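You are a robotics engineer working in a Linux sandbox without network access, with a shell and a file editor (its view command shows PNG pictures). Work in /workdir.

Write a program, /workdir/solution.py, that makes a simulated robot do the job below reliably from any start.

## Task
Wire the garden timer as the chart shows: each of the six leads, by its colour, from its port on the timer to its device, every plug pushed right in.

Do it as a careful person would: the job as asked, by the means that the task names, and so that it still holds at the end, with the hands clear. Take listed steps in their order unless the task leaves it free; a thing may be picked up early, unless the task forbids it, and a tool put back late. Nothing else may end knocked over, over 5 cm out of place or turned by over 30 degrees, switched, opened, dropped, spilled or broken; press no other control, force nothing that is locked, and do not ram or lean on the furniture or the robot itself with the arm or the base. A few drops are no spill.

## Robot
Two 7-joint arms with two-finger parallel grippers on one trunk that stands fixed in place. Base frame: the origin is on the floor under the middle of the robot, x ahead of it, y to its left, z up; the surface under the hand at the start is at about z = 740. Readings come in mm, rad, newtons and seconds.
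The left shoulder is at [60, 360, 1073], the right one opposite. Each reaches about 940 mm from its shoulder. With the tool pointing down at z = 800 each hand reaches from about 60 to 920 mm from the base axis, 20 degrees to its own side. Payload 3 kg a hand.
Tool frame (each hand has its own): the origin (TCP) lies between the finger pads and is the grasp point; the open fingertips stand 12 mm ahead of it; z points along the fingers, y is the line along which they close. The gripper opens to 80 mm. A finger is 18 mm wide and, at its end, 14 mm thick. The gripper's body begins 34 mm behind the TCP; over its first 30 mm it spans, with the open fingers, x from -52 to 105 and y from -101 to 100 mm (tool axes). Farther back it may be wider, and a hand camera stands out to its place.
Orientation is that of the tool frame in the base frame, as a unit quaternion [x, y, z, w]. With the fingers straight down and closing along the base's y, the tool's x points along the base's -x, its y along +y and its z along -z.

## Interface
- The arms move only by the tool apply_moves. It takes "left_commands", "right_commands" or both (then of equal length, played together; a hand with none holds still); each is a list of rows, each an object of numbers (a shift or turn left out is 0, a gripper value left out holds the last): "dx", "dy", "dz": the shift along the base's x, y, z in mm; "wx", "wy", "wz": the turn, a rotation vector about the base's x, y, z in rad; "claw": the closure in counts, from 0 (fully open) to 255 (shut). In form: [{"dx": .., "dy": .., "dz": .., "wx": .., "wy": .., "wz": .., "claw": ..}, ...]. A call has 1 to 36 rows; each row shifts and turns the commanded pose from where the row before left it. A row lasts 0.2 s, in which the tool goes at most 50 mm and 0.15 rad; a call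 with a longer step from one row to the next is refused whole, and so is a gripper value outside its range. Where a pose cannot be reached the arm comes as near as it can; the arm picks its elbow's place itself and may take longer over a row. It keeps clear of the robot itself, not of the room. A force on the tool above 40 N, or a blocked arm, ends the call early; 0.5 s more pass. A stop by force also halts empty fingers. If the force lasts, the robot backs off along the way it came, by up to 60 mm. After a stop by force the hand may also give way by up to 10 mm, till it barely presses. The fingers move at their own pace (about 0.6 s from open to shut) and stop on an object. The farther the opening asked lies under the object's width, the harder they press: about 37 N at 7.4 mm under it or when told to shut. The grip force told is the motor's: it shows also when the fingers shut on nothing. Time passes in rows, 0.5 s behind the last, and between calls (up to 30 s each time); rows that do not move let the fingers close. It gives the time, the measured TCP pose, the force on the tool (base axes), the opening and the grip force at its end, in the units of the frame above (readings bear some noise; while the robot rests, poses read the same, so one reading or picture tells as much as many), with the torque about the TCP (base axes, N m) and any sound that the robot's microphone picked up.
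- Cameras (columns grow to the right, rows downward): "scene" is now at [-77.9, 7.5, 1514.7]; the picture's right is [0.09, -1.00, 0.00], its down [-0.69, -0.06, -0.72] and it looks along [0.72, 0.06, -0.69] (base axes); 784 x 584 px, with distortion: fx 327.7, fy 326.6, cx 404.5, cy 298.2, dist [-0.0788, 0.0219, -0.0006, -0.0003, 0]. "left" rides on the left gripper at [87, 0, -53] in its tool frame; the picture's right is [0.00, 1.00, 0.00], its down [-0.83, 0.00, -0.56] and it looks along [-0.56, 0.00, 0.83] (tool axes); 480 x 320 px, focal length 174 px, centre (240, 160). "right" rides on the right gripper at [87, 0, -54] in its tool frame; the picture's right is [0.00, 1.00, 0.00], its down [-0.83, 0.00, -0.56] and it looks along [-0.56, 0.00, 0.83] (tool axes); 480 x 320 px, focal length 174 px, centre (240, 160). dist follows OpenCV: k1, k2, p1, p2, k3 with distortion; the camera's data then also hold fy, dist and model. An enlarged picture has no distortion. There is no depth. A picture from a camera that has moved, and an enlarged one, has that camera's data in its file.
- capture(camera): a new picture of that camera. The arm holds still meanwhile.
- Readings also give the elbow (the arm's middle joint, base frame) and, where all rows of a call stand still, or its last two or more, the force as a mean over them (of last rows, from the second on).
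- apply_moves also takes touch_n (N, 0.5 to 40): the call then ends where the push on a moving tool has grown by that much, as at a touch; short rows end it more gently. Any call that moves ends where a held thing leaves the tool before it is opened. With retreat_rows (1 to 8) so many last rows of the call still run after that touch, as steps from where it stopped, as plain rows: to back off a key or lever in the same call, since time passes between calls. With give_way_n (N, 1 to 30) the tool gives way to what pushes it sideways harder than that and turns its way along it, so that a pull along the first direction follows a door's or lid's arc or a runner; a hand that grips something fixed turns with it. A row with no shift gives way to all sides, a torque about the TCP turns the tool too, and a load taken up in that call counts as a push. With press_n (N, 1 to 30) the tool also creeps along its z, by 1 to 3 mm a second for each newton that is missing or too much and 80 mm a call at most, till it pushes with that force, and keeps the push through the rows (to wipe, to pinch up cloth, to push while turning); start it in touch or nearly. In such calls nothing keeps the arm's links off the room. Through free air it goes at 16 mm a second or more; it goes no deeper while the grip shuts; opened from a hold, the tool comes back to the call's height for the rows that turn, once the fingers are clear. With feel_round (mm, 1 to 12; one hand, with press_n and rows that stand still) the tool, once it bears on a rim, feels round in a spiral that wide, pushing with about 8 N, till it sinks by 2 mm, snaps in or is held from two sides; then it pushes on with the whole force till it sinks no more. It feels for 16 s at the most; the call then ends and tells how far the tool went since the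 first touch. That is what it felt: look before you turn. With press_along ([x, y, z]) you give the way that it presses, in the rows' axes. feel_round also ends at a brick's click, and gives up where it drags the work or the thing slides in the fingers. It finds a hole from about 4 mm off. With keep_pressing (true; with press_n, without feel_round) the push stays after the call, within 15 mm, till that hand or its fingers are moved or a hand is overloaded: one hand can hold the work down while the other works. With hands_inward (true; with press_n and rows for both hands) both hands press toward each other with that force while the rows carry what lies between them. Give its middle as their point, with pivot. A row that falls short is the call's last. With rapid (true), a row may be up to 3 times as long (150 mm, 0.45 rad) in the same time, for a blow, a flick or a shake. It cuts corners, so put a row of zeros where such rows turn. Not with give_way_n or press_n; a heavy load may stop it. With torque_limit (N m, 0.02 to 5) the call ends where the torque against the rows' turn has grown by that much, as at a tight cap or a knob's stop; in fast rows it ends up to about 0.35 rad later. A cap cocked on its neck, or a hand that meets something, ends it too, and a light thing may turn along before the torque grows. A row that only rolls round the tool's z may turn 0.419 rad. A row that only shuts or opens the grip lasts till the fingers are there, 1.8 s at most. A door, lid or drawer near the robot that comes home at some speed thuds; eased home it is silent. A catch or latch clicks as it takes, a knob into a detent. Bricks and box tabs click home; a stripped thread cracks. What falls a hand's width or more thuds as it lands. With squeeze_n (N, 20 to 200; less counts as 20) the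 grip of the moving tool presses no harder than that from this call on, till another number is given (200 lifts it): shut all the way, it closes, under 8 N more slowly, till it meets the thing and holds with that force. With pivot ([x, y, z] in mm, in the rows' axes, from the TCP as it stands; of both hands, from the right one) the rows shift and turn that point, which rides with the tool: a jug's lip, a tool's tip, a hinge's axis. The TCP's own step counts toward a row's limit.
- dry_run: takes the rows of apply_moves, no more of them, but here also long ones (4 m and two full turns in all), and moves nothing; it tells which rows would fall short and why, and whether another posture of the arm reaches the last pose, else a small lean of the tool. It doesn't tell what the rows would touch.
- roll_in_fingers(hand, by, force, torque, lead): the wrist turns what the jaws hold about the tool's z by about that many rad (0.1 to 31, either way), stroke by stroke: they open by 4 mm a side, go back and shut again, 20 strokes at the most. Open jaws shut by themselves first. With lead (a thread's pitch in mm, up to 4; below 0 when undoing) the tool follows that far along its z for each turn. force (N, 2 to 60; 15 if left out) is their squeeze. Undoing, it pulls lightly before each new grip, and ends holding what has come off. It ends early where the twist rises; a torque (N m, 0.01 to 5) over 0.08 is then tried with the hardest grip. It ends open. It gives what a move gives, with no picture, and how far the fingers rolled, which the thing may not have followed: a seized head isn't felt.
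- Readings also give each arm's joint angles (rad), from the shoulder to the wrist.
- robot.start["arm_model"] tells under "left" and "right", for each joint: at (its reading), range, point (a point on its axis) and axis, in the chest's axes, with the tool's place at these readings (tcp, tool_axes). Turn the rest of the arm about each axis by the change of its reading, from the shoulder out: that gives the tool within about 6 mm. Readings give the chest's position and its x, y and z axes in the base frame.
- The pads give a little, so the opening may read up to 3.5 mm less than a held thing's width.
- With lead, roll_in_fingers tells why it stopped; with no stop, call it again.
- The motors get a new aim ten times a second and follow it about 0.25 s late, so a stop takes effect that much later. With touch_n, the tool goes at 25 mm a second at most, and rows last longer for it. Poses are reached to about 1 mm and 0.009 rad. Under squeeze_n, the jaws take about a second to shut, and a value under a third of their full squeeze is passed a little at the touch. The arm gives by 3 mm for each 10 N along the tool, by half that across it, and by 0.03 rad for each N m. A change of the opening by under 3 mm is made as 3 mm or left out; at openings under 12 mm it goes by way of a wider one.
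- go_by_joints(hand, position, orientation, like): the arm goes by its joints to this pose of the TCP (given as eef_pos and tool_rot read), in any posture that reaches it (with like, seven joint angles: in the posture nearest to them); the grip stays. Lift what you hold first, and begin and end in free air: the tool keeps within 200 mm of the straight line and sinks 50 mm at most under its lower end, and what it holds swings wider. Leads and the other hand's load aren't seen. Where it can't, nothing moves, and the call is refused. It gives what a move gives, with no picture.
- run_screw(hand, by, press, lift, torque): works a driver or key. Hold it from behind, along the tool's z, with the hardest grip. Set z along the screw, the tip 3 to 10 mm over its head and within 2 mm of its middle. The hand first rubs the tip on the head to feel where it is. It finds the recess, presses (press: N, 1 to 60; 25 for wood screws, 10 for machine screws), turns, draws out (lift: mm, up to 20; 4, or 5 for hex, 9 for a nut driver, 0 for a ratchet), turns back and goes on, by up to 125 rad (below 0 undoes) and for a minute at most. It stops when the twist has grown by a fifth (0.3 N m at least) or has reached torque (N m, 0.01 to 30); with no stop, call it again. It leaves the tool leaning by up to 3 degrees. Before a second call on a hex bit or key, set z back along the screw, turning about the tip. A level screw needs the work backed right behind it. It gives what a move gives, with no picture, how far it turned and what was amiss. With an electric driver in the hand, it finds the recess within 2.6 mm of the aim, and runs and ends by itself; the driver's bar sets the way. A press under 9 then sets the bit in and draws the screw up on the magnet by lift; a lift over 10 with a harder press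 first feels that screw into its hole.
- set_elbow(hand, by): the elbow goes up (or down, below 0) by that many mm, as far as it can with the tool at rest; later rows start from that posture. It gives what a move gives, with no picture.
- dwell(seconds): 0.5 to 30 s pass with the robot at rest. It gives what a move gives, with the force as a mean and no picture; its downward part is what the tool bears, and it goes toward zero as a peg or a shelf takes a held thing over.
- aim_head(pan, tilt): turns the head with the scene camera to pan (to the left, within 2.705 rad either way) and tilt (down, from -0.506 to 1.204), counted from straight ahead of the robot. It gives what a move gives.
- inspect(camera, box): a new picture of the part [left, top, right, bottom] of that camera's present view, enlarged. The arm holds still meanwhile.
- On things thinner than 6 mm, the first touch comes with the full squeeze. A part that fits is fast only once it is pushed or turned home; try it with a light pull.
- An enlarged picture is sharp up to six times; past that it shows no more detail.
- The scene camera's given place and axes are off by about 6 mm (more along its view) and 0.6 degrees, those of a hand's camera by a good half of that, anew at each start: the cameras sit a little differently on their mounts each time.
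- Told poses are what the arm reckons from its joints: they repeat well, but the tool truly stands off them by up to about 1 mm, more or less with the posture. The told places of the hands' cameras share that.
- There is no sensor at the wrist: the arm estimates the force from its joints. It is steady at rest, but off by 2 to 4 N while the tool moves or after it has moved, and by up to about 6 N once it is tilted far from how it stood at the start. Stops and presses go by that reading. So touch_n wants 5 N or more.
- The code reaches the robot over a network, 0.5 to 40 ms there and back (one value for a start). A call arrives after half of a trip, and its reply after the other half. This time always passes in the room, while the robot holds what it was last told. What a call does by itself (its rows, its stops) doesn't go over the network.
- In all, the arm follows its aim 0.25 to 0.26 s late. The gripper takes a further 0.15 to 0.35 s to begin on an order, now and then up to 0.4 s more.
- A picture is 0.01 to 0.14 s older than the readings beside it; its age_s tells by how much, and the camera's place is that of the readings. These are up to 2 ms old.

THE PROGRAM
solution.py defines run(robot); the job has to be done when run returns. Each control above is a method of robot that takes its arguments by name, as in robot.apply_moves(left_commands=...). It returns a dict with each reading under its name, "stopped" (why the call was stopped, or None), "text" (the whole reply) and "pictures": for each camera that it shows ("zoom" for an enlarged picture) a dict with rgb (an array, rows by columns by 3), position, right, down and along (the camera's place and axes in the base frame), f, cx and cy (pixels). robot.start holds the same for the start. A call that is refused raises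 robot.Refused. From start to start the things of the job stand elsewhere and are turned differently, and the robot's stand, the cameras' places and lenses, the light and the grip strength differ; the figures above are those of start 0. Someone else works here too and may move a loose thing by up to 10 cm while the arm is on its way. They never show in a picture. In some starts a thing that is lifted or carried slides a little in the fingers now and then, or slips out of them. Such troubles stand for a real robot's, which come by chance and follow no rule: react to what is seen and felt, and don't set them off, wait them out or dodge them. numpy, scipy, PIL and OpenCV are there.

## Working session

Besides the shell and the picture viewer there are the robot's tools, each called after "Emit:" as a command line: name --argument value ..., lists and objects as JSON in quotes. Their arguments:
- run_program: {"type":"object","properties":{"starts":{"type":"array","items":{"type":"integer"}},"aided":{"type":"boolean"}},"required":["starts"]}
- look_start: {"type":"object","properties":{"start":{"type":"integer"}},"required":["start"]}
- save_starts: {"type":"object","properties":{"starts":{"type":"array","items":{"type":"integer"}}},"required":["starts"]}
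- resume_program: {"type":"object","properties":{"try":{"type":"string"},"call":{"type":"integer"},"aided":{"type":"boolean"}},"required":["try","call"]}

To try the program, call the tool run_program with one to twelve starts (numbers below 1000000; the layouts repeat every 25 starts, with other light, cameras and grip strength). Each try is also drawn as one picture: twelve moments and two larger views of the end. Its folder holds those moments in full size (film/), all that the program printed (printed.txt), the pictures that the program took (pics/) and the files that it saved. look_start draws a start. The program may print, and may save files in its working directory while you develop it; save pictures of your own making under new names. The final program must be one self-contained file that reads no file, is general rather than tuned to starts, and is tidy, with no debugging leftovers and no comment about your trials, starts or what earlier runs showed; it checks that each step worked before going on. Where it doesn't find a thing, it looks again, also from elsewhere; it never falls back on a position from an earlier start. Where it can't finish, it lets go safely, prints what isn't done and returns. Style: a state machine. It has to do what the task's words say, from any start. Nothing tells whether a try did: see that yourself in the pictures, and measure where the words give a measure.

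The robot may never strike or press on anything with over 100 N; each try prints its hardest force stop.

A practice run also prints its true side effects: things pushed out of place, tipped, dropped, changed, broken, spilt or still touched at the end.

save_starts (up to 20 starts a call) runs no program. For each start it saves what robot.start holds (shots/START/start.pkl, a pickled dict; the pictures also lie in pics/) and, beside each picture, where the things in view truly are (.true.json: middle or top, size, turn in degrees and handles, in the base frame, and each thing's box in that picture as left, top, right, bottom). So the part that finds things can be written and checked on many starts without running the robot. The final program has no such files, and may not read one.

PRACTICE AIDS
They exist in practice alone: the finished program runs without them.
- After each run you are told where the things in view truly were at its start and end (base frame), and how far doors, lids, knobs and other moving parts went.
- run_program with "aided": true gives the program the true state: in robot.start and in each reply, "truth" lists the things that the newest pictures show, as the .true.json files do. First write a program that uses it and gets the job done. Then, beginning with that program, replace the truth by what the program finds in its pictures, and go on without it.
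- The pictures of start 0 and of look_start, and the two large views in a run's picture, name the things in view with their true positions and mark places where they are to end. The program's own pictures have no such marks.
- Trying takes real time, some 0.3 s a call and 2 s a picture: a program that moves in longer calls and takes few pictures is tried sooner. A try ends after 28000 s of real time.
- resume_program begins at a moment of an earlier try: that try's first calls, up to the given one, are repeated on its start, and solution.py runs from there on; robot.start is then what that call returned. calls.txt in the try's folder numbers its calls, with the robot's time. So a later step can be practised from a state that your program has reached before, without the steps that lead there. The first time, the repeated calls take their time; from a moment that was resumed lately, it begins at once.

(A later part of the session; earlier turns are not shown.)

```bash
cd /workdir/dev && cat p4.py
```

```text
# ---------------------------------------------------------------- the job

# A step: the plug to move, if it is seen; its socket, or None to lay out the whole lead; and the cable's spots
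# if that is to be pinched instead of the plug.
Step = namedtuple('Step', 'cost colour plug socket grip spots')
Failure = namedtuple('Failure', 'place by_cable')
# A lead that was just let go, the hand's way down to that place, and how often the hand has gone back there.
Release = namedtuple('Release', 'colour way tries', defaults=(0,))
# How the hands look at the sockets: yaw, tilt, distance and height.
SOCKET_VIEWS = ((0, 15, 170, 200), (30, 20, 110, 110), (0, 35, 130, 120), (-30, 20, 110, 110), (0, 0, 75, 130))
# Where the hands look at the table from, the usual place first: x in the board's frame, y from the robot's middle.
LOOKOUTS = ((-75.0, 310.0), (-140.0, 190.0), (-140.0, 430.0), (-30.0, 240.0))
LOOKOUT_Z, CLEAR_Z = 280.0, 130.0
CARRY_X, CARRY_Z = -100.0, 72.0
EDGE_STRIP = 85.0  # the slack of a lead that is being wired can push another off the table from this far
STRETCHED = 400.0  # with its plugs this far apart a lead has little slack, and no pull yet
ENTER_N, HOME_N, SNAG_N = 21.0, 30.0, 11.0
# The steps, sideways and up, of a hand that rocks a plug; a pushing hand sinks, so they go mostly up.
ROCKING = np.repeat([(0, 0, 1.5), (0, 0, -1.5), (0, 1.5, 0), (0, -1.5, 0), (0, 1.5, 0), (0, 0, -1.5), (0, 0, 1.5)],
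                    (4, 3, 2, 4, 2, 2, 2), axis=0)
# The way of a hand that lays a hanging cable down: toward the plugs' place and up, as shares of the whole.
LAYING = ((1, 1), (0.9, 0.75), (0.45, 0.46), (0, 0.02))
MAX_ROUNDS, MAX_PUSHES = 120, 6


class Wiring:
    """The job as a state machine: each state is a method that returns the next one."""

    def __init__(self, robot):
        self.rig = Rig(robot)
        self.head_aims = [(0.0, 0.75), (0.3, 0.65), (-0.3, 0.65), (0.0, 0.55)]
        self.sightings, self.top, self.table = [], None, None
        self.empty_views = {}  # hand: what it sees from its lookout with nothing on its fingers
        self.plugged = {}  # socket: how far its plug is seen to stand out; infinite if that isn't seen
        self.pressed = {}  # socket: these readings since its plug was last pressed home
        self.waiting = {}  # hand: the lead that it laid at its side of the table last
        self.loose, self.covers, self.failures = {}, {}, {colour: [] for colour in COLOURS}
        self.laid_out, self.tries = Counter(), Counter()
        self.step = self.hand = self.hold = self.released = self.last_colour = None
        self.face = 0.0  # how far the held plug stands out when its pin meets the board
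        self.rounds = self.pushes = self.setbacks = self.blind_rounds = 0

    def run(self):
        state = self.find_board
        while state:
            try:
                state = state()
            except (Setback, self.rig.robot.Refused) as why:
                print(f'{state.__name__}: {why}')
                self.setbacks += 1
                state = self.slip_free if isinstance(why, Stuck) and self.released else self.recover
                if self.setbacks > MAX_ROUNDS:
                    state = self.give_up if self.setbacks == MAX_ROUNDS + 1 else None
        undone = [f'{COLOUR_OF[socket]} to {socket}' for socket in SOCKETS if not self.is_home(socket)]
        print('Not done: ' + ', '.join(undone) if undone else 'All twelve plugs are right in.')

    def is_home(self, socket):
        """A plug is to be seen in, and no farther out than at first; a hidden one is to be felt in a second time."""
        if socket not in self.pressed:
            return False
        out, again = self.plugged[socket], self.tries[socket]
        if out == np.inf:
            return again > 0
        return out < min(np.median(self.pressed[socket][:3]) + 1.0 + 0.6 * again, 0.5)

    def sight(self, camera, points):
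        view = self.rig.look(camera, points)
        return Sight(view, self.top, (*self.rig.tool(camera), self.rig.gap(camera)) if camera in SIDE else None)

    # ------------------------------------------------------------ looking

    def sighting(self, camera, picture, doubt):
        return camera, picture, find_holes(self.rig.view(camera, picture), doubt)

    def find_board(self):
        """Finds the row of sockets with the head's camera."""
        rig = self.rig
        rig.frame, rig.fix = Frame(), {camera: np.zeros(7) for camera in rig.fix}
        rig.move_both({hand: [rig.parked(hand)] for hand in SIDE})
        views = {y: rig.look('scene', box_corners((650, 950), (y - 230, y + 230), (SOCKET_Z,))) for y in (-330, 0, 330)}
        rig.frame = match_board(np.vstack([dark_dots(view, np.arange(620.0, 980.0), np.arange(y - 200.0, y + 200.0))
                                           for y, view in views.items()]))
        self.sightings = [self.sighting('scene', view.picture, (10, 10)) for view in views.values()]
        return self.calibrate

    def calibrate(self):
        """Looks at the sockets with both hands, to place the board and to correct all three cameras."""
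        rig, sightings = self.rig, self.sightings
        for number, (yaw, tilt, distance, z) in enumerate(SOCKET_VIEWS):
            rig.move_both({hand: [pose([0, 200 * side, z] - distance * direction(yaw), yaw, tilt)]
                           for hand, side in SIDE.items()})
            shots = [(hand, rig.look(hand, box_corners((0,), np.multiply(span, side), (25, 70))).picture)
                     for hand, side in SIDE.items() for span in ((0, 190), (150, 345))]
            if number == 0:
                rig.frame = recentred(rig.frame, [rig.view(*shot) for shot in shots])
            sightings += [self.sighting(*shot, (12, 14)) for shot in shots]
        for doubt in (None, (8, 8), (4, 4)):
            if doubt:
                sightings = [self.sighting(camera, picture, doubt) for camera, picture, _ in sightings]
            seen = Counter(camera for camera, _, found in sightings for _ in found)
            if seen['scene'] < 8 or min(seen[hand] for hand in SIDE) < 16:
                raise Setback('a camera sees too few sockets')
            sound = adjust(rig, sightings)
        if not sound:
            raise Setback('the cameras disagree about the sockets')
        self.go_to_lookouts()
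        parts = [('scene', -510), ('scene', 0), ('scene', 510), ('left', 510), ('right', -510)]
        self.top = table_top([rig.look(camera, box_corners((-350, -20), (y - 260, y + 260), (0,)))
                              for camera, y in parts])
        return self.survey

    def clear_above(self, hand):
        here = self.rig.pose(hand)
        return raised(here, max(0, CLEAR_Z - here[2]))

    def go_to_lookouts(self, number=0):
        """The hands go gently, for a cable may have caught on a finger."""
        rig, ways = self.rig, {}
        x, y = LOOKOUTS[number % len(LOOKOUTS)]
        for hand, side in SIDE.items():
            ways[hand] = [self.clear_above(hand), pose((x, side * y - rig.frame.origin[1], LOOKOUT_Z), 0, -8)]
        rig.move_both(ways, gap=80, touch_n=SNAG_N)
        for hand in SIDE:
            rig.spread_elbow(hand)

    def survey(self):
        """Maps the table with all three cameras: which plugs are in, and where the others lie."""
        self.rounds += 1
        self.go_to_lookouts()
        self.check_fingers()
        self.check_sockets()
        if self.blind_rounds:
            self.go_to_lookouts(self.blind_rounds)
        depth, width = (self.top.front - 10, 30), min(self.top.half_width, 590)
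        sights = [self.sight('scene', box_corners(depth, (y - 200, y + 200), (0,))) for y in (-385, 0, 385)]
        for hand, side in SIDE.items():
            for span in ((-250, 60), (-10, 300), (250, 590)):
                sights.append(self.sight(hand, box_corners(depth, np.multiply(span, side), (0,))))
        self.table = TableMap(sights, (self.top.front, -width), (30, width))
        self.loose = {colour: self.table.plugs(colour, self.plugged) for colour in filter(self.empty_sockets, COLOURS)}
        if self.released and self.released.colour in self.loose and self.table.cells(self.released.colour).sum() < 1000:
            raise Stuck(f"the {self.released.colour} lead isn't seen where it was let go")
        self.released = None
        return self.choose

    def empty_sockets(self, colour):
        return [socket for socket in CHART[colour] if socket not in self.plugged]

    def check_fingers(self):
        """Sees that nothing hangs on the hand that has just let go."""
        if not self.released:
            self.empty_views = {hand: self.rig.whole_view(hand) for hand in SIDE}
        elif new_at_fingers(self.rig.whole_view(self.hand), self.empty_views[self.hand]).sum() > 70:
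            raise Stuck(f'a cable hangs on the {self.hand} hand')

    def check_sockets(self):
        """Notes for each socket with a plug in it how far that still stands out."""
        rig, names = self.rig, list(SOCKETS)
        for group in (names[:2], names[2:4], names[4:8], names[8:10], names[10:]):
            group = [socket for socket in group if socket in self.plugged]
            if not group:
                continue
            hand = min(SIDE, key=lambda own: abs(rig.pose(own)[1] - SOCKETS[group[0]]))
            span = SOCKETS[group[0]] + 25, SOCKETS[group[-1]] - 25
            sight = self.sight(hand, box_corners((-80, 10), span, (SOCKET_Z,)))
            empty = [names[index] for index, _ in find_holes(sight.view, (2, 2))]
            for socket in group:
                score, out = seen_in_socket([sight], COLOUR_OF[socket], SOCKETS[socket])
                if socket in empty or (score < 0.3 and socket not in self.pressed):
                    print(f'No plug is seen in {socket}.')
                    del self.plugged[socket]
                    self.pressed.pop(socket, None)
                elif score < 0.3:
                    self.plugged[socket] = np.inf
                elif score > 0.6:
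                    self.plugged[socket] = out
                    self.pressed.get(socket, []).append(out)

    # ------------------------------------------------------------ deciding

    def choose(self):
        """Picks the plug to move next, and how."""
        doubtful = [socket for socket in self.plugged if not self.is_home(socket) and self.tries[socket] < MAX_PUSHES]
        if not (doubtful or self.loose) or self.rounds > MAX_ROUNDS:
            return self.finish
        self.pushes = 0
        for socket in sorted(doubtful, key=lambda name: self.tries[name]):
            if not self.loose or 1.0 < self.plugged[socket] < np.inf and self.tries[socket] < 2:
                return self.plan_second_push(socket)
        self.covers = {colour: self.table.lying_on(colour) for colour in self.loose}
        steps = next(filter(None, self.offers()), None)
        if steps is None:
            self.blind_rounds += 1
            raise Setback('no plug or cable can be gripped')
        self.step = min(steps, key=lambda step: step.cost)
        self.hand, self.blind_rounds = self.step.grip.hand, 0
        self.tries[self.step.colour] += 1
        if self.step.socket:
            self.last_colour = self.step.colour
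        return self.approach

    def offers(self):
        """Lists of steps, the preferred first. Before a lead is wired, the most urgent lead of each side
        is laid at that end of the table if there is room; one that can't be is wired from where it lies."""
        heads = {}
        if not (self.last_colour in self.loose and self.begun(self.last_colour)):
            for colour in sorted(self.loose, key=self.urgency, reverse=True):
                hand = self.side_of(colour)
                waits = self.begun(colour) or self.loose_leads_on(colour) or self.side_is_taken(hand, colour)
                if not waits and self.tries[colour] < 3:
                    heads.setdefault(hand, colour)
        for colour in heads.values():
            yield [step for step in self.bend_steps(colour, 0.0) if step.cost < BLOCKED]
        for colour in [*heads.values(), *sorted(self.loose, key=self.turn_of)]:
            empty = self.empty_sockets(colour)
            yield self.first_steps(colour) if len(empty) == 2 else self.last_steps(colour, empty[0])

    def begun(self, colour):
        return self.laid_out[colour] > 0 or len(self.empty_sockets(colour)) == 1

    def side_of(self, colour):
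        return 'left' if self.table.middle_of(colour)[1] > 0 else 'right'

    def side_is_taken(self, hand, colour):
        return self.waiting.get(hand) in set(self.loose) - {colour}

    def lies_on(self, upper, lower):
        return self.covers[lower][upper] > max(1, self.covers[upper][lower])

    def loose_leads_on(self, colour):
        return sum(self.lies_on(other, colour) for other in self.loose)

    def urgency(self, colour):
        """Leads by the table's edge rank above 0; of the others, wired leads would cover those by the board most.
        A lead is as urgent as any that it lies on."""
        ranks = []
        for lead in self.loose:
            if lead == colour or self.lies_on(colour, lead) and not self.begun(lead):
                x = self.table.middle_of(lead)[0]
                front = min([x] + [plug.centre[0] for plug in self.loose[lead]])
                ranks.append(-front if front < self.top.front + EDGE_STRIP else x)
        return max(ranks)

    def turn_of(self, colour):
        """A lead that is begun is finished, unless it keeps failing. Of two such, one that stays on its side goes
        first, else the one whose side is needed more. Of the others, the topmost goes first."""
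        hand = self.side_of(colour)
        if not self.begun(colour):
            return self.tries[colour] // 8, 1, self.loose_leads_on(colour), -self.urgency(colour)
        crosses = SIDE[hand] * SOCKETS[CHART[colour][1]] < 0
        queue = [other for other in self.loose if not self.begun(other) and self.side_of(other) == hand]
        need = max(map(self.urgency, queue), default=-np.inf)
        return self.tries[colour] // 8, 0, colour != self.last_colour, crosses, need <= 0, -len(queue), -need

    def path_from(self, colour, centre, heading):
        return self.table.trace(colour, centre + TAIL_END * direction(heading), heading + 180)

    def bend_steps(self, colour, cost):
        """A whole lead is pinched about its middle."""
        paths = [self.path_from(colour, plug.centre, plug.heading) for plug in self.loose[colour]]
        spots = [spot for path in paths for spot in bend_spots(path)] or bend_spots(self.table.longest_stretch(colour))
        return self.with_best_grip(Step(cost, colour, None, None, None, spots))

    def first_steps(self, colour):
        """A lead that lies free is taken by a plug; any other is drawn out by its bend and laid at the side."""
        plugs, fetched = self.loose[colour], self.laid_out[colour]
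        ways = [[found for socket in CHART[colour] for found in
< truncated lines 270-393 >
...ill they touch, or to just over a neighbouring cable, and shuts them."""
        rig, hand, step = self.rig, self.hand, self.step
        target = step.grip.pose
        rig.move(hand, backed_off(target, 70), gap=step.grip.opening)
        rig.move(hand, backed_off(target, 45), step=12)
        if rig.miss(hand, backed_off(target, 45)) > 4:
            raise Setback(f"the {hand} hand doesn't reach the {step.colour} lead")
        lowest = backed_off(target, 0 if step.grip.shallow else -2.5)
        rig.move(hand, backed_off(target, 12), lowest, step=(2.5, 1.3), touch_n=6)
        short = (rig.pose(hand) - target) @ (backed_off(target, 1) - target)
        if short > (7 if step.spots else 6):
            raise Setback(f'the fingers met something beside the {step.colour} lead')
        if step.grip.bite - short < FIRM_BITE - 0.5:
            self.step = step._replace(grip=step.grip._replace(direct=False))
        self.hold = step.grip.hold if step.spots else hold_of(step.plug, rig.pose(hand))
        rig.set_gap(hand, 0)
        self.check_grip()
        if not step.spots:
            return self.lift
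        if step.socket is None and any(self.covers[step.colour][other] > 1 for other in self.loose):
            return self.unthread
        return self.haul_in if step.socket and np.linalg.norm(self.hold.offset) > 170 else self.draw_out

    def check_grip(self):
        gap = self.rig.gap(self.hand)
        least, most = (7.5, 11.6) if not self.step.spots else (0.5, 6.5) if self.step.socket else (0.5, 4.2)
        if not least < gap < most:
            self.hold = None
            raise Setback(f'the fingers stand {gap:.1f} mm apart on the {self.step.colour} lead')

    def carry(self, *targets, limit=SNAG_N):
        stopped = self.rig.move(self.hand, *targets, step=5, touch_n=limit)
        self.check_grip()
        if stopped:
            raise Setback(f'the {self.step.colour} lead was held up')

    def arc_to(self, target):
        """A long way with a plug goes high, so that its cable doesn't sweep other leads over the table.
        If the other end is plugged in, the way bends round that and keeps the slack in the air."""
        here, anchor = self.rig.pose(self.hand), partner(self.step.socket)
        travel = np.linalg.norm(target[:2] - here[:2])
        if anchor not in self.plugged:
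            return raised(0.6 * here + 0.4 * target, np.clip(travel / 2 - 100, 0, 120)), target
        way = np.linspace(here, target, 6)[1:]
        spans = np.linalg.norm(way[:, :2] - seat(anchor)[:2], axis=1)
        rises = np.sqrt(np.clip(STRETCHED ** 2 - spans ** 2, 0, min(travel, 220) ** 2))
        way[:, 2] = np.maximum(way[:, 2], SOCKET_Z + rises)
        return *way, target

    def lift(self):
        """Draws the plug up and back, away from the board, and sees that no other lead comes with it."""
        plug, here = self.step.plug, self.rig.pose(self.hand)
        back = -8 * direction(plug.heading) * (abs(plug.heading) < 100)
        above = [min(plug.centre[0] + back[0], CARRY_X), plug.centre[1] + back[1], CARRY_Z]
        caught = self.at_fingertips(set(COLOURS) - {plug.colour})
        for target in shifted(backed_off(here, 22), back), holding(self.hold, above, here[3] - self.hold.turn):
            self.carry(target)
            caught = caught and self.at_fingertips(caught)
        if caught:
            raise Setback(f'the {min(caught)} lead comes up with the {plug.colour} plug')
        return self.bring if self.step.grip.direct else self.lay_down

    def at_fingertips(self, colours):
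        tcp, axes = self.rig.tool(self.hand)
        sight = self.sight(self.hand, tcp + box_corners((-20, 40), (-35, 35), (0, 30)) @ axes.T)
        return colours & leads_at_fingertips(sight, tcp, axes)

    def draw_out(self):
        """Pulls the pinched cable away from its plugs: out from under what lies on it, and over what is in its way."""
        here, whole, top = self.rig.pose(self.hand), self.step.socket is None, self.top
        end = shifted(here, -direction(here[3] - self.hold.turn) * (130 if whole else 50))
        end[:2] = np.clip(end[:2], (top.front + 50, 45 - top.half_width), (CARRY_X - 20, top.half_width - 45))
        fingers = plane(range(-24, 25, 2), range(-24, 25, 2), 0).reshape(-1, 1, 3)
        rise = max(10, self.table.highest(np.linspace(here[:3], end[:3], 30) + fingers, self.step.colour) + 6)
        self.carry(raised(here, rise), raised(end, max(rise, 90 if whole else 45)))
        return self.lay_out

    def unthread(self):
        """Lifts a lead that runs through the loops of loose ones straight up, till these slide off it."""
        here = self.rig.pose(self.hand)
        self.carry(raised(here, 10), raised(shifted(here, 60 * direction(here[3] - self.hold.turn)), 440))
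        return self.lay_out

    def haul_in(self):
        """Lifts the cable over the socket that holds it, which draws a far or hanging plug in before the board."""
        here, length, y = self.rig.pose(self.hand), np.linalg.norm(self.hold.offset), SOCKETS[partner(self.step.socket)]
        height = min(length, SOCKET_Z + CABLE_LENGTH - length)
        aside = y + 110 * np.sign(SOCKETS[self.step.socket] - y)
        self.carry(raised(here, 10), pose((-50, y, height), *here[3:]), pose((-125, aside, 100), *here[3:]))
        return self.let_go

    def lay_out(self):
        """Lifts the cable till its plugs hang free, and lays it down straight, the plugs first."""
        hand, step, hold = self.hand, self.step, self.hold
        target = self.clear_spot() if step.socket else side_spot(self.rig, self.top, hand, hold)
        length, here = np.linalg.norm(hold.offset), self.rig.pose(hand)
        reach, hang = (length if step.socket else -50 - target[0]) * direction(target[3] - hold.turn), 1.1 * length + 25
        way = [raised(shifted(target, ahead * reach), up * hang) for ahead, up in LAYING]
        self.carry(raised((3 * here + way[0]) / 4, 0.6 * (way[0][2] - here[2])), *way)
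        self.released = Release(step.colour, way)
        if step.socket is None:
            self.waiting[hand] = step.colour
            self.laid_out[step.colour] += 1
            self.failures[step.colour].clear()
        return self.let_go

    def clear_spot(self):
        colour, socket = self.step.colour, self.step.socket
        avoid = [failure.place for failure in self.failures[colour]]
        avoid += [plug.centre for plug in self.loose.get(colour, ())]
        target = free_spot(self.rig, self.table, self.top, colour, self.hand, self.hold, socket, self.plugged, avoid)
        if target is None:
            raise Setback(f'there is no clear spot for the {colour} plug')
        return target

    def lay_down(self):
        """Lays the plug on a clear spot, to take it anew from there."""
        target = self.clear_spot()
        self.carry(*self.arc_to(raised(target, 60)))
        self.rig.move(self.hand, raised(target, 14), raised(target, 2), step=(5, 1.5), touch_n=7)
        return self.let_go

    def let_go(self):
        """Opens the fingers and lifts them. From a cable they open wide, for it springs up onto their ledges;
        from the bend of a lead that is laid out, which springs outward too, they also step away."""
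        rig, hand, here = self.rig, self.hand, self.rig.pose(self.hand)
        pinching = self.step.spots and rig.gap(hand) < 7
        rig.set_gap(hand, np.clip(2 * (-here[0] - 34), 20, 80) if pinching else 20)
        if not self.released:
            self.released = Release(self.step.colour, [pose((min(here[0], CARRY_X), here[1], 45), *here[3:5])])
        elif self.step.socket is None:
            here = shifted(here, (-20, 0, 0))
        self.step = self.hold = None
        rig.move(hand, here, backed_off(here, 45), step=10)
        return self.survey

    # ------------------------------------------------------------ plugging in

    def bring(self):
        """Carries the plug to before its socket."""
        self.carry(*self.arc_to(holding(self.hold, [CARRY_X, SOCKETS[self.step.socket], CARRY_Z - 6])))
        self.face = PIN_END - HALF_BODY
        return self.aim

    def aim(self):
        """Sets the pin before the hole; after a miss it feels for the hole."""
        rig, hand, socket = self.rig, self.hand, self.step.socket
        roll = seating_roll(rig, hand, self.hold, socket, self.plugged)
        if roll is None:
            return self.lay_down
        before = holding(self.hold, seat(socket, self.face + 4), roll=roll)
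        if not self.pushes:
            self.carry(shifted(before, (-14, 0, 18)), shifted(before, (-6, 0, 0)))
        rig.move(hand, before, step=3)
        if self.pushes:
            along = [float(part) for part in rig.frame.axes[:, 0]]
            rig.play({hand: [rig.row()] * 10}, press_n=20, press_along=along, feel_round=4 if self.pushes == 1 else 7)
        return self.insert

    def press(self, force, last_x, sure_x):
        """Pushes toward the board up to this force, and eases off; gives how far the hand got, and its push.
        Short of sure_x the hand also rocks under the load, which frees a pin that is canted in its hole."""
        rig, hand, rocked = self.rig, self.hand, False
        for _ in range(10):
            x, push = rig.pose(hand)[0], -rig.force(hand)[0]
            if x > last_x or push > force and (rocked or x > sure_x):
                break
            if push > force:
                rocked = True
                rig.play({hand: [rig.row(step) for step in ROCKING] + [rig.row()]})
            else:
                rig.shift(hand, [np.clip((force + 3 - push) / STIFFNESS, 1, 7), 0, 0], step=2, rest=2)
        rig.shift(hand, rig.force(hand) * [0.85, 0.4, 0.4] / STIFFNESS, step=3, rest=1)
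        return x, push

    def insert(self):
        """Pushes the pin into the hole, and feels and sees whether it went in."""
        rig, hand, socket = self.rig, self.hand, self.step.socket
        self.pushes += 1
        home_x = holding(self.hold, seat(socket))[0]
        x, push = self.press(ENTER_N, home_x + 5, home_x)
        self.check_grip()
        out = home_x - x
        sight = self.sight(hand, seat(socket) + box_corners((-45, 25), (-25, 25), (0,)))
        score, seen_out = seen_in_socket([sight], self.step.colour, SOCKETS[socket])
        felt_in = push > 12 and out < self.face - 3.5
        if seen_out < (7 if felt_in else 2.5) if score > 0.7 else felt_in:
            rig.set_gap(hand, 18)
            self.hold = None
            rig.move(hand, at_tail(socket, *rig.pose(hand)[4:]), step=8)
            return self.press_home
        self.face = out
        self.carry(shifted(rig.pose(hand), (-12 if out > 0 else out - 22, 0, 0)), limit=HOME_N + 5)
        if out > 0 and self.pushes < 3:
            return self.aim
        print(f"The {self.step.colour} plug doesn't go into {socket}; it is taken anew.")
        self.note_failure()
        self.carry(holding(self.hold, [CARRY_X, SOCKETS[socket], CARRY_Z - 6]))
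        return self.lay_down

    def reach_tail(self):
        """Lowers the fingers behind a plug that stands out of its socket."""
        rig, hand, grip = self.rig, self.hand, self.step.grip
        rig.move_both({hand: [backed_off(grip.pose, 70)], OTHER[hand]: [rig.parked(OTHER[hand])]}, gap=grip.opening)
        if rig.move(hand, grip.pose, step=4, touch_n=8):
            raise Setback(f'the fingers met something beside {self.step.socket}')
        return self.press_home

    def press_home(self):
        """Shuts the fingers behind the plug's body, where they can't slip, and pushes it right in."""
        rig, hand, socket = self.rig, self.hand, self.step.socket
        self.plugged[socket] = np.inf
        self.pressed.pop(socket, None)
        rig.set_gap(hand, 0)
        if rig.gap(hand) < 0.5:
            del self.plugged[socket]
        if not 3.5 < rig.gap(hand) < 11.6:
            raise Setback(f'the fingers stand {rig.gap(hand):.1f} mm apart behind {socket}')
        if self.press(HOME_N, at_tail(socket, *rig.pose(hand)[4:])[0] + 16, np.inf)[1] < HOME_N - 6:
            raise Setback(f'the fingers slip on the plug in {socket}')
        self.pressed[socket] = []
        if self.pushes:
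            self.tries[self.step.colour] = 0
            self.failures[self.step.colour].clear()
        return self.let_go

    # ------------------------------------------------------------ setbacks and the end

    def note_failure(self):
        self.failures[self.step.colour].append(Failure(self.step.grip.pose[:3], self.step.spots is not None))

    def recover(self):
        """Sets down what the hand holds, and goes back to looking."""
        if self.top is None:
            if not self.head_aims:
                return self.finish
            self.rig.aim_head(*self.head_aims.pop(0))
            return self.find_board
        if self.step is None:
            return self.survey
        self.note_failure()
        self.set_down()
        if self.pushes:
            self.plugged[self.step.socket] = np.inf
        return self.let_go

    def set_down(self):
        """Takes what the hand holds clear of the board, back a little to give it slack, and down."""
        if self.hold is not None:
            here, self.hold = self.rig.pose(self.hand), None
            back = self.step.grip.pose[:2] - here[:2]
            back *= min(1, here[2] / max(np.linalg.norm(back), 1))
            way = np.array([here, shifted(here, (*back, min(0, CARRY_Z - here[2])))])
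            way[:, 0] = np.minimum(way[:, 0], CARRY_X)
            self.rig.move(self.hand, *way, step=4, touch_n=7)
            self.sink()

    def sink(self):
        """Lowers the hand till it is just over the table, or touches something."""
        here = self.rig.pose(self.hand)
        way = [raised(here, -drop) for drop in np.arange(0, max(1, here[2] - 16), 4)]
        clear = np.cumprod(headroom(np.array(way), self.plugged) > 2).sum()
        self.rig.move(self.hand, way[max(0, clear - 1)], step=4, touch_n=7)

    def slip_free(self):
        """A cable may have caught on a finger: lays it down once more, and draws the fingers away from it."""
        rig, hand, way = self.rig, self.hand, self.released.way
        self.released = self.released._replace(tries=self.released.tries + 1) if self.released.tries < 2 else None
        if not rig.move(hand, *way, gap=14, step=5, touch_n=SNAG_N):
            self.sink()
        rig.set_gap(hand, 80)
        rig.move(hand, raised(rig.pose(hand), 60), step=5, touch_n=SNAG_N)
        return self.survey

    def give_up(self):
        """Lets go safely when the setbacks don't end."""
        if self.step is not None:
            self.set_down()
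            self.let_go()
        return self.finish

    def finish(self):
        """Takes both hands clear."""
        self.rig.move_both({hand: [self.clear_above(hand), self.rig.parked(hand)] for hand in SIDE})


def run(robot):
    Wiring(robot).run()
```

```bash
cd /workdir/dev && sed -n 266,396p p4.py
```

```text
    def first_steps(self, colour):
        """A lead that lies free is taken by a plug; any other is drawn out by its bend and laid at the side."""
        plugs, fetched = self.loose[colour], self.laid_out[colour]
        ways = [[found for socket in CHART[colour] for found in
                 self.with_best_grip(Step(self.detour(plug, socket), colour, plug, socket, None, None))]
                for plug in plugs]
        hardest = max(min((step.grip.cost for step in own), default=9) for own in ways) if len(plugs) == 2 else 9
        covered = max(self.covers[colour].values(), default=0) > min(fetched, 1)
        hindrance = 10 if covered else 0 if fetched else 3 * np.clip(hardest - 4, 0, 3)
        steps = [step._replace(cost=step.cost + hindrance) for own in ways for step in own]
        for plug in plugs if fetched else ():
            socket = min(CHART[colour], key=lambda name: self.detour(plug, name))
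            spots = end_spots(self.path_from(colour, plug.centre, plug.heading), True)
            steps += self.with_best_grip(Step(BLOCKED + hindrance, colour, plug, socket, None, spots))
        return steps + self.bend_steps(colour, 5 + 5 * fetched)

    def last_steps(self, colour, socket):
        """The second plug is taken by its body, or else fetched by its cable."""
        steps = []
        for plug in self.loose[colour]:
            step = Step(0.0, colour, plug, socket, None, None)
            spots = end_spots(self.path_from(colour, plug.centre, plug.heading), True)
            steps += self.with_best_grip(step)
            steps += self.with_best_grip(step._replace(cost=BLOCKED, spots=spots))
        spots = end_spots(self.path_from(colour, seat(partner(socket)), 0.0), False)
        return steps + self.with_best_grip(Step(BLOCKED + RELAY, colour, None, socket, None, spots))

    def detour(self, plug, socket):
        """The cost of the way to a socket. Seen from the lead's bend, neither plug is to cross the other's cable;
        and the other plug is to be dragged little."""
        y, other_y = SOCKETS[socket], SOCKETS[partner(socket)]
        cost = abs(y - plug.centre[1]) / 600
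        for twin in self.loose[plug.colour]:
            if twin is not plug:
                bend = (plug.centre + twin.centre) / 2 - 115 * (direction(plug.heading) + direction(twin.heading))
                bend[0] = min(bend[0], CARRY_X)
                own, other, own_seat, other_seat = (bearing(place - bend) for place in (
                    plug.centre, twin.centre, seat(socket), seat(partner(socket))))
                cost += (wrap(own - other) > 0) != (own_seat > other)
                cost += (own_seat > other) != (own_seat > other_seat)
                cost += 4 * (abs(y - twin.centre[1]) > max(abs(other_y - twin.centre[1]), 420))
        return cost

    def with_best_grip(self, step, near=None):
        """The step with its best grip, in a list that is empty if there is none.
        A step that is planned anew on a nearer map keeps its hand and the side that it comes from."""
        table = near or self.table
        by_cable = step.spots is not None
        if by_cable:
            grips = cable_grips(self.rig, table, step.colour, step.spots, self.plugged)
        else:
            grips = plug_grips(self.rig, table, step.plug, step.socket, self.plugged)
        if near:
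            grips = [grip for grip in grips if grip.hand == self.hand and abs(grip.pose[3] - step.grip.pose[3]) < 100]
        failed = [failure.place for failure in self.failures[step.colour] if failure.by_cable == by_cable]
        steps = []
        for grip in grips:
            setbacks = sum(5.5 if np.linalg.norm(grip.pose[:2] - place[:2]) < 18 else 1.5 for place in failed)
            crowding = 5 * (step.socket is None and self.side_is_taken(grip.hand, step.colour))
            steps.append(step._replace(grip=grip, cost=step.cost + grip.cost + setbacks + crowding))
        for found in sorted(steps, key=lambda step: step.cost):
            if step.socket or side_spot(self.rig, self.top, found.grip.hand, found.grip.hold) is not None:
                return [found]
        return []

    def plan_second_push(self, socket):
        self.tries[socket] += 1
        others = set(self.plugged) - {socket}
        for hand in sorted(SIDE, key=lambda own: np.linalg.norm(self.rig.shoulder(own) - seat(socket))):
            roll = seating_roll(self.rig, hand, USUAL_HOLD, socket, others)
            if roll is not None:
                back = np.clip(np.nan_to_num(self.plugged[socket], posinf=0) - 1, 0, 4)
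                target = shifted(at_tail(socket, USUAL_HOLD.lean, roll), (-back, 0, 0))
                grip = Grip(0.0, hand, target, 18, USUAL_HOLD)
                self.hand, self.step = hand, Step(0.0, COLOUR_OF[socket], None, socket, grip, None)
                return self.reach_tail
        raise Setback(f'no hand reaches {socket}')

    # ------------------------------------------------------------ taking a plug

    def approach(self):
        """Looks at the place from three sides on the way down, and plans the grip anew on what that shows."""
        rig, hand, step = self.rig, self.hand, self.step
        target = step.grip.pose
        place = (target[:3] if step.spots else step.plug.centre) * [1, 1, 0]
        aside = 55 * SIDE[hand] * direction(target[3] + 90)
        stops = [pose(place + aside + [0, 0, 160], target[3], 6), pose(place - aside + [0, 0, 150], target[3], 6),
                 pose(backed_off(target, 85)[:3], *target[3:5])]
        sights = []
        for stop in stops:
            rig.move_both({hand: [stop], OTHER[hand]: [rig.parked(OTHER[hand])]}, gap=step.grip.opening)
            sights.append(self.sight(hand, place + box_corners((-55, 55), (-55, 55), (0, 15))))
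        near = TableMap(sights, place[:2] - 65, place[:2] + 65)
        near.confirm_with(self.table)
        if step.spots:
            step = step._replace(spots=self.spots_again(near, place))
        else:
            step = step._replace(plug=self.plug_again(near))
        again = self.with_best_grip(step, near)
        patience = max(BLOCKED + RELAY, step.grip.cost + 2) + 3 * len(self.failures[step.colour])
        if not again or again[0].grip.cost > patience:
            raise Setback(f'the fingers have no room at the {step.colour} lead')
        self.step = again[0]
        return self.take

    def plug_again(self, near):
        """The plug as the nearer map shows it; the farther from where it was, the clearer it has to be."""
        colour, centre = self.step.colour, self.step.plug.centre
        plugs = [near.plug_near(colour, centre), *near.plugs(colour, self.plugged)]
        merits = [plug.score - max(0, np.linalg.norm(plug.centre - centre) - 8) / 60 for plug in plugs]
        if max(merits) < 0.55:
            raise Setback(f"the {colour} plug isn't seen where it was")
        return plugs[np.argmax(merits)]

    def spots_again(self, near, place):
        """The cable's spots around a place, as the nearer map shows them."""
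        spots, cells = [], near.cells(self.step.colour)
        for spot in self.step.spots:
            line = spot.point + np.arange(-7.0, 7.1)[:, None] * direction(spot.heading + 90)[:2]
            hits = near.at(cells, line) > 0
            if hits.any() and np.linalg.norm(spot.point - place[:2]) < 35:
                spots.append(spot._replace(point=line[hits].mean(axis=0)))
        if not spots:
            raise Setback(f"the {self.step.colour} cable isn't seen where it was")
        return spots

    def take(self):
        """Lowers the open fingers till they touch, or to just over a neighbouring cable, and shuts them."""
        rig, hand, step = self.rig, self.hand, self.step
        target = step.grip.pose
        rig.move(hand, backed_off(target, 70), gap=step.grip.opening)
```

```bash
cd /workdir/dev && cat p1.py
```

```text
"""Wire the garden timer: plug both ends of the six leads into the sockets that the chart names.

All work is done in the board's frame: its origin lies on the table under the middle of the
timer's front, x points into the sockets, y runs along them to the left, z is up. Units: mm, degrees.
"""
import contextlib
import itertools
from collections import Counter, namedtuple

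import cv2
import numpy as np
from scipy.optimize import least_squares
from scipy.spatial.transform import Rotation

# The board: each socket's place along its front, and the chart.
SOCKETS = {'HEDGE': 325, 'LAWN': 247, 'BEANS': 169, 'ZONE 1': 90, 'ZONE 2': 54, 'ZONE 3': 18,
           'ZONE 4': -18, 'RAIN': -54, 'POWER': -90, '24 V': -169, 'ROSES': -247, 'SENSOR': -325}
CHART = {'green': ('ZONE 1', 'LAWN'), 'yellow': ('ZONE 2', 'HEDGE'), 'red': ('ZONE 3', 'ROSES'),
         'blue': ('ZONE 4', 'BEANS'), 'white': ('RAIN', 'SENSOR'), 'black': ('POWER', '24 V')}
COLOURS = list(CHART)
COLOUR_OF = {socket: colour for colour, pair in CHART.items() for socket in pair}
SOCKET_Z = 48.0
HOLES = np.array([[0.0, y, SOCKET_Z] for y in SOCKETS.values()])

# A plug, measured along its axis from the middle of its body.
RADIUS, HALF_BODY, PIN_END, TAIL_END = 6.0, 15.5, 24.0, -26.0
CABLE_LENGTH, CABLE_TOP = 460.0, 4.5

# The robot.
TABLE_Z = 740.0
SIDE = {'left': 1, 'right': -1}
OTHER = {'left': 'right', 'right': 'left'}
SHOULDER = np.array([60.0, 360.0, 1073.0])
PARK = np.array([450.0, 470.0, 1000.0])
ELBOW_OUT = [-0.5, 0.55, 0.8, 1.56, -0.35, 1.3, 0.3]  # joint angles that keep an arm out of the head's view
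TOOL_DOWN = np.diag([-1.0, 1.0, -1.0])
ROW_MM, ROW_RAD, MAX_ROWS = 45.0, 0.14, 36
STIFFNESS = 3.3  # N for each mm that the arm gives


class Setback(Exception):
    """A step did not work; the text says what was seen or felt."""


class Stuck(Setback):
    """An empty hand was stopped by a force."""


# ---------------------------------------------------------------- geometry

def wrap(angle):
    return (angle + 180.0) % 360.0 - 180.0


def bearing(way):
    return np.degrees(np.arctan2(way[1], way[0]))


def direction(heading, pitch=0.0):
    heading, pitch = np.radians(heading), np.radians(pitch)
    return np.array([np.cos(heading) * np.cos(pitch), np.sin(heading) * np.cos(pitch), np.sin(pitch)])


def tool_axes(yaw, tilt=0.0, roll=0.0):
    """Fingers down and the camera behind; tilt points the fingers ahead, roll to the left."""
    return Rotation.from_euler('ZXY', np.transpose([yaw, roll, -tilt]), degrees=True).as_matrix() @ TOOL_DOWN


def pose(point, yaw=0.0, tilt=0.0, roll=0.0):
    return np.array([*point, yaw, tilt, roll], float)


def shifted(target, by):
    return target + [*by, 0, 0, 0]


def raised(target, by):
    return shifted(target, (0, 0, by))


def backed_off(target, by):
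    """A pose farther up the way that the fingers come down: upright, but for their roll."""
    return shifted(target, -by * tool_axes(target[3], 0, target[5])[:, 2])


def partner(socket):
    """The socket at the other end of the same lead."""
    first, second = CHART[COLOUR_OF[socket]]
    return second if socket == first else first


def seat(socket, out=0.0):
    """The middle of a plug that stands so far out of its socket."""
    return np.array([-HALF_BODY - out, SOCKETS[socket], SOCKET_Z])


def fixed_height(points, plugged):
    """The height of the board, of what stands on it and of the plugs in it, with a margin all round."""
    x, y = points[..., 0], points[..., 1]
    devices = np.where(x > 56, 114, np.interp(x, (28, 56), (63, 88)))
    timer = np.where(x > 50, 78, 63)
    height = np.where(x > -3, np.where(np.abs(y) < 125, timer, devices), np.where(x > -12, 12, -1.0))
    height = np.minimum(height, np.where(np.abs(y) < 364, np.inf, np.where(np.abs(y) < 380, 16, -1.0)))
    for socket in plugged:
        over_plug = (x > -45) & (np.abs(y - SOCKETS[socket]) < 8.5)
        height = np.maximum(height, np.where(over_plug, SOCKET_Z + RADIUS + 1, -1.0))
    return height


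def box_corners(xs, ys, zs):
    return np.array(list(itertools.product(xs, ys, zs)), float)


def disc(radius):
    return cv2.getStructuringElement(cv2.MORPH_ELLIPSE, (2 * radius + 1, 2 * radius + 1))


class Frame:
    """A frame that stands upright in the base frame."""

    def __init__(self, origin=(0.0, 0.0, TABLE_Z), yaw=0.0):
        self.origin, self.yaw = np.array(origin, float), yaw
        self.axes = Rotation.from_euler('z', yaw, degrees=True).as_matrix()

    def from_base(self, points):
        return (points - self.origin) @ self.axes

    def to_base(self, points):
        return points @ self.axes.T + self.origin


class View:
    """A picture with its camera's place in a frame; fix corrects the mount and the focal length."""

    def __init__(self, picture, frame, fix):
        told = np.column_stack([picture['right'], picture['down'], picture['along']])
        self.picture, self.rgb = picture, picture['rgb']
        self.position = frame.from_base(picture['position'] + told @ fix[:3])
        self.axes = frame.axes.T @ told @ Rotation.from_rotvec(fix[3:6]).as_matrix()
        self.f = picture['f'] * (1 + fix[6])
        self.centre = np.array([picture['cx'], picture['cy']]) - 0.5
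        self.size = np.array(self.rgb.shape[1::-1])

    def depth(self, points):
        return (points - self.position) @ self.axes[:, 2]

    def project(self, points):
        local = (points - self.position) @ self.axes
        return self.centre + self.f * local[..., :2] / np.maximum(local[..., 2:], 1.0)

    def sample(self, points, image=None):
        """The picture's values at a grid of points, and which of the points it shows."""
        uv = np.clip(self.project(points), -10, 5000).astype(np.float32)
        shown = np.all((uv >= 0) & (uv <= self.size - 1), axis=-1)
        image = self.rgb if image is None else image
        return cv2.remap(image, uv, None, cv2.INTER_LINEAR, borderMode=cv2.BORDER_REPLICATE), shown


def plane(xs, ys, zs):
    """A grid of points; one of the three coordinates is a single number."""
    return np.stack(np.meshgrid(xs, ys, zs, indexing='ij'), axis=-1).squeeze().astype(np.float32)


# ---------------------------------------------------------------- the robot

class Rig:
    """Moves, readings and pictures, all in the present frame."""

    def __init__(self, robot):
        self.robot, self.reading, self.frame = robot, robot.start, Frame()
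        self.fix = {camera: np.zeros(7) for camera in ('scene', *SIDE)}
        self.yaw = dict.fromkeys(SIDE, 0.0)
        self.lens = dict(robot.start['pictures'])
        self.mount = {}
        for hand in SIDE:
            view = self.view(hand, self.lens[hand])
            tcp, axes = self.tool(hand)
            self.mount[hand] = (view.position - tcp) @ axes, axes.T @ view.axes

    def tool(self, hand):
        axes = self.frame.axes.T @ Rotation.from_quat(self.reading[hand + '_tool_rot']).as_matrix()
        return self.frame.from_base(np.array(self.reading[hand + '_eef_pos'])), axes

    def pose(self, hand):
        tcp, axes = self.tool(hand)
        yaw, roll, lean = Rotation.from_matrix(axes @ TOOL_DOWN).as_euler('ZXY', degrees=True)
        return pose(tcp, self.yaw[hand] + wrap(yaw - self.yaw[hand]), -lean, roll)

    def force(self, hand):
        return np.array(self.reading[hand + '_contact_force']) @ self.frame.axes

    def gap(self, hand):
        return self.reading[hand + '_finger_gap']

    def shoulder(self, hand):
        return self.frame.from_base(SHOULDER * [1, SIDE[hand], 1])

    def parked(self, hand):
        return pose(self.frame.from_base(PARK * [1, SIDE[hand], 1]))

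    def row(self, shift=(0, 0, 0), turn=(0, 0, 0)):
        values = np.concatenate([self.frame.axes @ shift, self.frame.axes @ turn])
        return dict(zip(('dx', 'dy', 'dz', 'wx', 'wy', 'wz'), map(float, values)))

    def rows_through(self, hand, targets, steps):
        rows, last = [], self.pose(hand)
        for target, step in zip(targets, np.broadcast_to(steps, len(targets))):
            change = target - last
            count = max(np.linalg.norm(change[:3]) / step, np.radians(np.abs(change[3:]).sum()) / ROW_RAD)
            count = max(1, int(np.ceil(count)))
            for stage in np.linspace(last, target, count + 1)[1:]:
                turn = Rotation.from_matrix(tool_axes(*stage[3:]) @ tool_axes(*last[3:]).T).as_rotvec()
                rows.append(self.row(stage[:3] - last[:3], turn))
                last = stage
        return rows

    def play(self, rows, **options):
        """Plays the rows of one or both hands; tells why the arms stopped early, if they did."""
        length = max(map(len, rows.values()))
        rows = {hand: own + [self.row()] * (length - len(own)) for hand, own in rows.items()}
        for first in range(0, length, MAX_ROWS):
            part = {hand + '_commands': own[first:first + MAX_ROWS] for hand, own in rows.items()}
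            self.reading = self.robot.apply_moves(**part, **options)
            for hand in rows:
                turned = sum(row['wz'] for row in part[hand + '_commands'])
                self.yaw[hand] += np.degrees(turned) / 2
                self.yaw[hand] = self.pose(hand)[3]
            if self.reading['stopped']:
                break
        return self.reading['stopped']

    def move(self, hand, *targets, gap=None, step=ROW_MM, **options):
        """Takes one hand through the poses, with the fingers going to the gap if one is given.
        step is the length of a row, for all of the way or for each part of it."""
        rows = self.rows_through(hand, targets, step) + [self.row()]
        if gap is not None:
            rows[0]['claw'] = claw_for(gap)
        return self.play({hand: rows}, **options)

    def move_both(self, ways, gap=None, **options):
        rows = {hand: self.rows_through(hand, way, ROW_MM) + [self.row()] for hand, way in ways.items()}
        if gap is not None:
            for own in rows.values():
                own[0]['claw'] = claw_for(gap)
        if self.play(rows, **options):
            raise Stuck('an arm was held up on its way')

    def shift(self, hand, by, step, rest=1, **options):
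        """Moves the commanded place, which under load differs from the measured one."""
        count = max(1, int(np.ceil(np.linalg.norm(by) / step)))
        return self.play({hand: [self.row(np.array(by) / count)] * count + [self.row()] * rest}, **options)

    def miss(self, hand, target):
        """How far the hand is from a pose; a degree counts like a millimetre."""
        return np.linalg.norm(self.pose(hand) - target)

    def spread_elbow(self, hand):
        if SIDE[hand] * self.reading[hand + '_elbow'][1] < SHOULDER[1] - 20:
            place, turn = ([float(part) for part in self.reading[hand + name]] for name in ('_eef_pos', '_tool_rot'))
            with contextlib.suppress(self.robot.Refused):
                self.reading = self.robot.go_by_joints(hand=hand, position=place, orientation=turn, like=ELBOW_OUT)

    def set_gap(self, hand, gap):
        self.play({hand: [dict(self.row(), claw=claw_for(gap))]})

    def view(self, camera, picture):
        return View(picture, self.frame, self.fix[camera])

    def whole_view(self, camera):
        return self.view(camera, self.robot.capture(camera=camera)['pictures'][camera])

    def aim_head(self, pan, tilt):
        self.reading = self.robot.aim_head(pan=float(pan), tilt=float(tilt))
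        self.lens['scene'] = self.whole_view('scene').picture

    def look(self, camera, points):
        """An enlarged picture of the part of the camera's view that holds these points."""
        lens = self.view(camera, self.lens[camera])
        if camera in SIDE:
            tcp, axes = self.tool(camera)
            lens.position, lens.axes = tcp + axes @ self.mount[camera][0], axes @ self.mount[camera][1]
        rays = (lens.project(np.array(points, float)) - lens.centre) / lens.f
        k1, k2 = self.lens[camera].get('dist', (0, 0))[:2]
        spread = np.minimum((rays ** 2).sum(axis=1, keepdims=True), 2.0)
        uv = np.clip(lens.centre + lens.f * rays * (1 + k1 * spread + k2 * spread ** 2), 0, lens.size)
        size = lens.size * np.clip((np.ptp(uv, axis=0) / lens.size).max(), 1 / 6, 1)
        corner = np.clip((uv.min(axis=0) + uv.max(axis=0) - size) / 2, 0, lens.size - size)
        box = [int(round(v)) for v in (*corner, *(corner + size))]
        return self.view(camera, self.robot.inspect(camera=camera, box=box)['pictures']['zoom'])


def claw_for(gap):
    return int(round(255 * (1 - gap / 80.0)))


# ---------------------------------------------------------------- finding the board

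def dark_dots(view, xs, ys):
    """Places at the sockets' height where the picture shows a small dark dot on a light ground."""
    grid = plane(xs, ys, SOCKET_Z)
    rgb, shown = view.sample(grid)
    grey = cv2.GaussianBlur(rgb.astype(np.float32).mean(axis=2), (0, 0), 1.0)
    ring = np.zeros((15, 15), np.uint8)
    cv2.ellipse(ring, (7, 7), (6, 7), 0, 0, 360, 1)
    contrast = 1 - grey / (cv2.erode(grey, ring) + 1)
    peaks = (contrast > 0.3) & (contrast == cv2.dilate(contrast, disc(4))) & shown
    return grid[peaks][:, :2]


def match_board(dots):
    """The board's frame, from the row of dots that is spaced like its sockets."""
    best, best_count = None, 8
    span = SOCKETS['ZONE 1'] - SOCKETS['POWER']
    for left, right in itertools.permutations(dots, 2):
        along = (left - right) / span
        if abs(np.linalg.norm(along) - 1) < 0.04 and along[1] > 0.8:
            expected = (left + right) / 2 + HOLES[:, 1:2] * along
            count = (np.linalg.norm(expected[:, None] - dots, axis=2).min(axis=1) < 5).sum()
            if count > best_count:
                best_count = count
                best = Frame([*(left + right) / 2, TABLE_Z], np.degrees(np.arctan2(-along[0], along[1])))
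    if best is None:
        raise Setback("the sockets aren't seen")
    return best


def recentred(frame, views):
    """The board's frame, turned and shifted to where most of the dark dots in these views fall on sockets."""
    dots = np.vstack([dark_dots(view, np.arange(-60.0, 61.0), np.arange(-390.0, 391.0)) for view in views])
    best, best_votes = None, 5.0
    for turn in np.arange(-4.0, 4.1, 0.5):
        shifts = (dots[:, None] - Frame(yaw=turn).to_base(HOLES)[:, :2]).reshape(-1, 2)
        shifts = shifts[np.abs(shifts).max(axis=1) < 50]
        for votes in np.exp(-((shifts[:, None] - shifts) ** 2).sum(axis=2) / 8.0 ** 2):
            if votes.sum() > best_votes:
                best_votes = votes.sum()
                best = Frame(frame.to_base(np.append(votes @ shifts / best_votes, 0)), frame.yaw + turn)
    if best is None:
        raise Setback("the hands don't see the sockets")
    return best


def find_holes(view, doubt):
    """The pixels of the sockets that a view shows; doubt is how far off they may be, sideways and in height."""
    pitch, rim = 0.25, 24
    radii = np.hypot(*np.mgrid[-rim:rim + 1, -rim:rim + 1]) * pitch
    dot, within = np.clip(radii - 2.7, 0, 1).astype(np.float32), (radii < 6).astype(np.float32)
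    ys, zs = (np.arange(-reach / pitch - rim, reach / pitch + rim + 1) * pitch for reach in doubt)
    grey = view.rgb.astype(np.float32).mean(axis=2)
    likeness = {}
    for index, hole in enumerate(HOLES):
        patch, shown = view.sample(hole + plane(0, ys, zs), grey)
        if shown.mean() > 0.4 and view.f / view.depth(hole) > 1.0:
            match = np.nan_to_num(cv2.matchTemplate(patch, dot, cv2.TM_CCOEFF_NORMED, mask=within), posinf=0)
            whole = cv2.erode(shown.astype(np.uint8), np.ones(dot.shape, np.uint8))[rim:-rim, rim:-rim]
            likeness[index] = np.clip(match, 0, 1) * whole
    if not likeness:
        return []
    ys, zs = ys[rim:-rim], zs[rim:-rim]
    votes = sum(cv2.dilate(match, disc(10)) ** 6 for match in likeness.values())
    common = np.unravel_index(cv2.GaussianBlur(votes, (0, 0), 4).argmax(), votes.shape)
    near = np.hypot(ys[:, None] - ys[common[0]], zs - zs[common[1]]) < 5
    found = []
    for index, match in likeness.items():
        row, column = np.unravel_index((match * near).argmax(), match.shape)
        if match[row, column] > 0.88:
            found.append((index, view.project(HOLES[index] + [0, ys[row], zs[column]])))
    return found


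def adjust(rig, sightings):
    """Fits the board's place and all cameras' errors to the sightings of sockets; tells if the fit is sound."""
    cameras = list(rig.fix)
    spread = np.concatenate([[6, 6, 12, .012, .012, .012, .01] if c == 'scene' else [4, 4, 6, .006, .006, .006, .01]
                             for c in cameras])

    def unpack(values):
        return Frame(values[:3], values[3]), dict(zip(cameras, (values[4:] * spread).reshape(-1, 7)))

    def misses(values):
        frame, fix = unpack(values)
        parts = []
        for camera, picture, found in (sighting for sighting in sightings if sighting[2]):
            view, holes = View(picture, frame, fix[camera]), HOLES[[index for index, _ in found]]
            pixels = view.project(holes) - [uv for _, uv in found]
            parts.append((pixels * view.depth(holes)[:, None] / view.f).ravel())
        return np.concatenate(parts)

    first = np.concatenate([rig.frame.origin, [rig.frame.yaw], np.zeros(len(spread))])
    fit = least_squares(lambda v: np.concatenate([misses(v) / 0.5, v[4:], [v[2] - TABLE_Z]]), first,
                        loss='soft_l1', x_scale='jac')
    rig.frame, rig.fix = unpack(fit.x)
    return np.median(np.abs(misses(fit.x))) < 0.5 and np.abs(fit.x[4:]).max() < 4
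```

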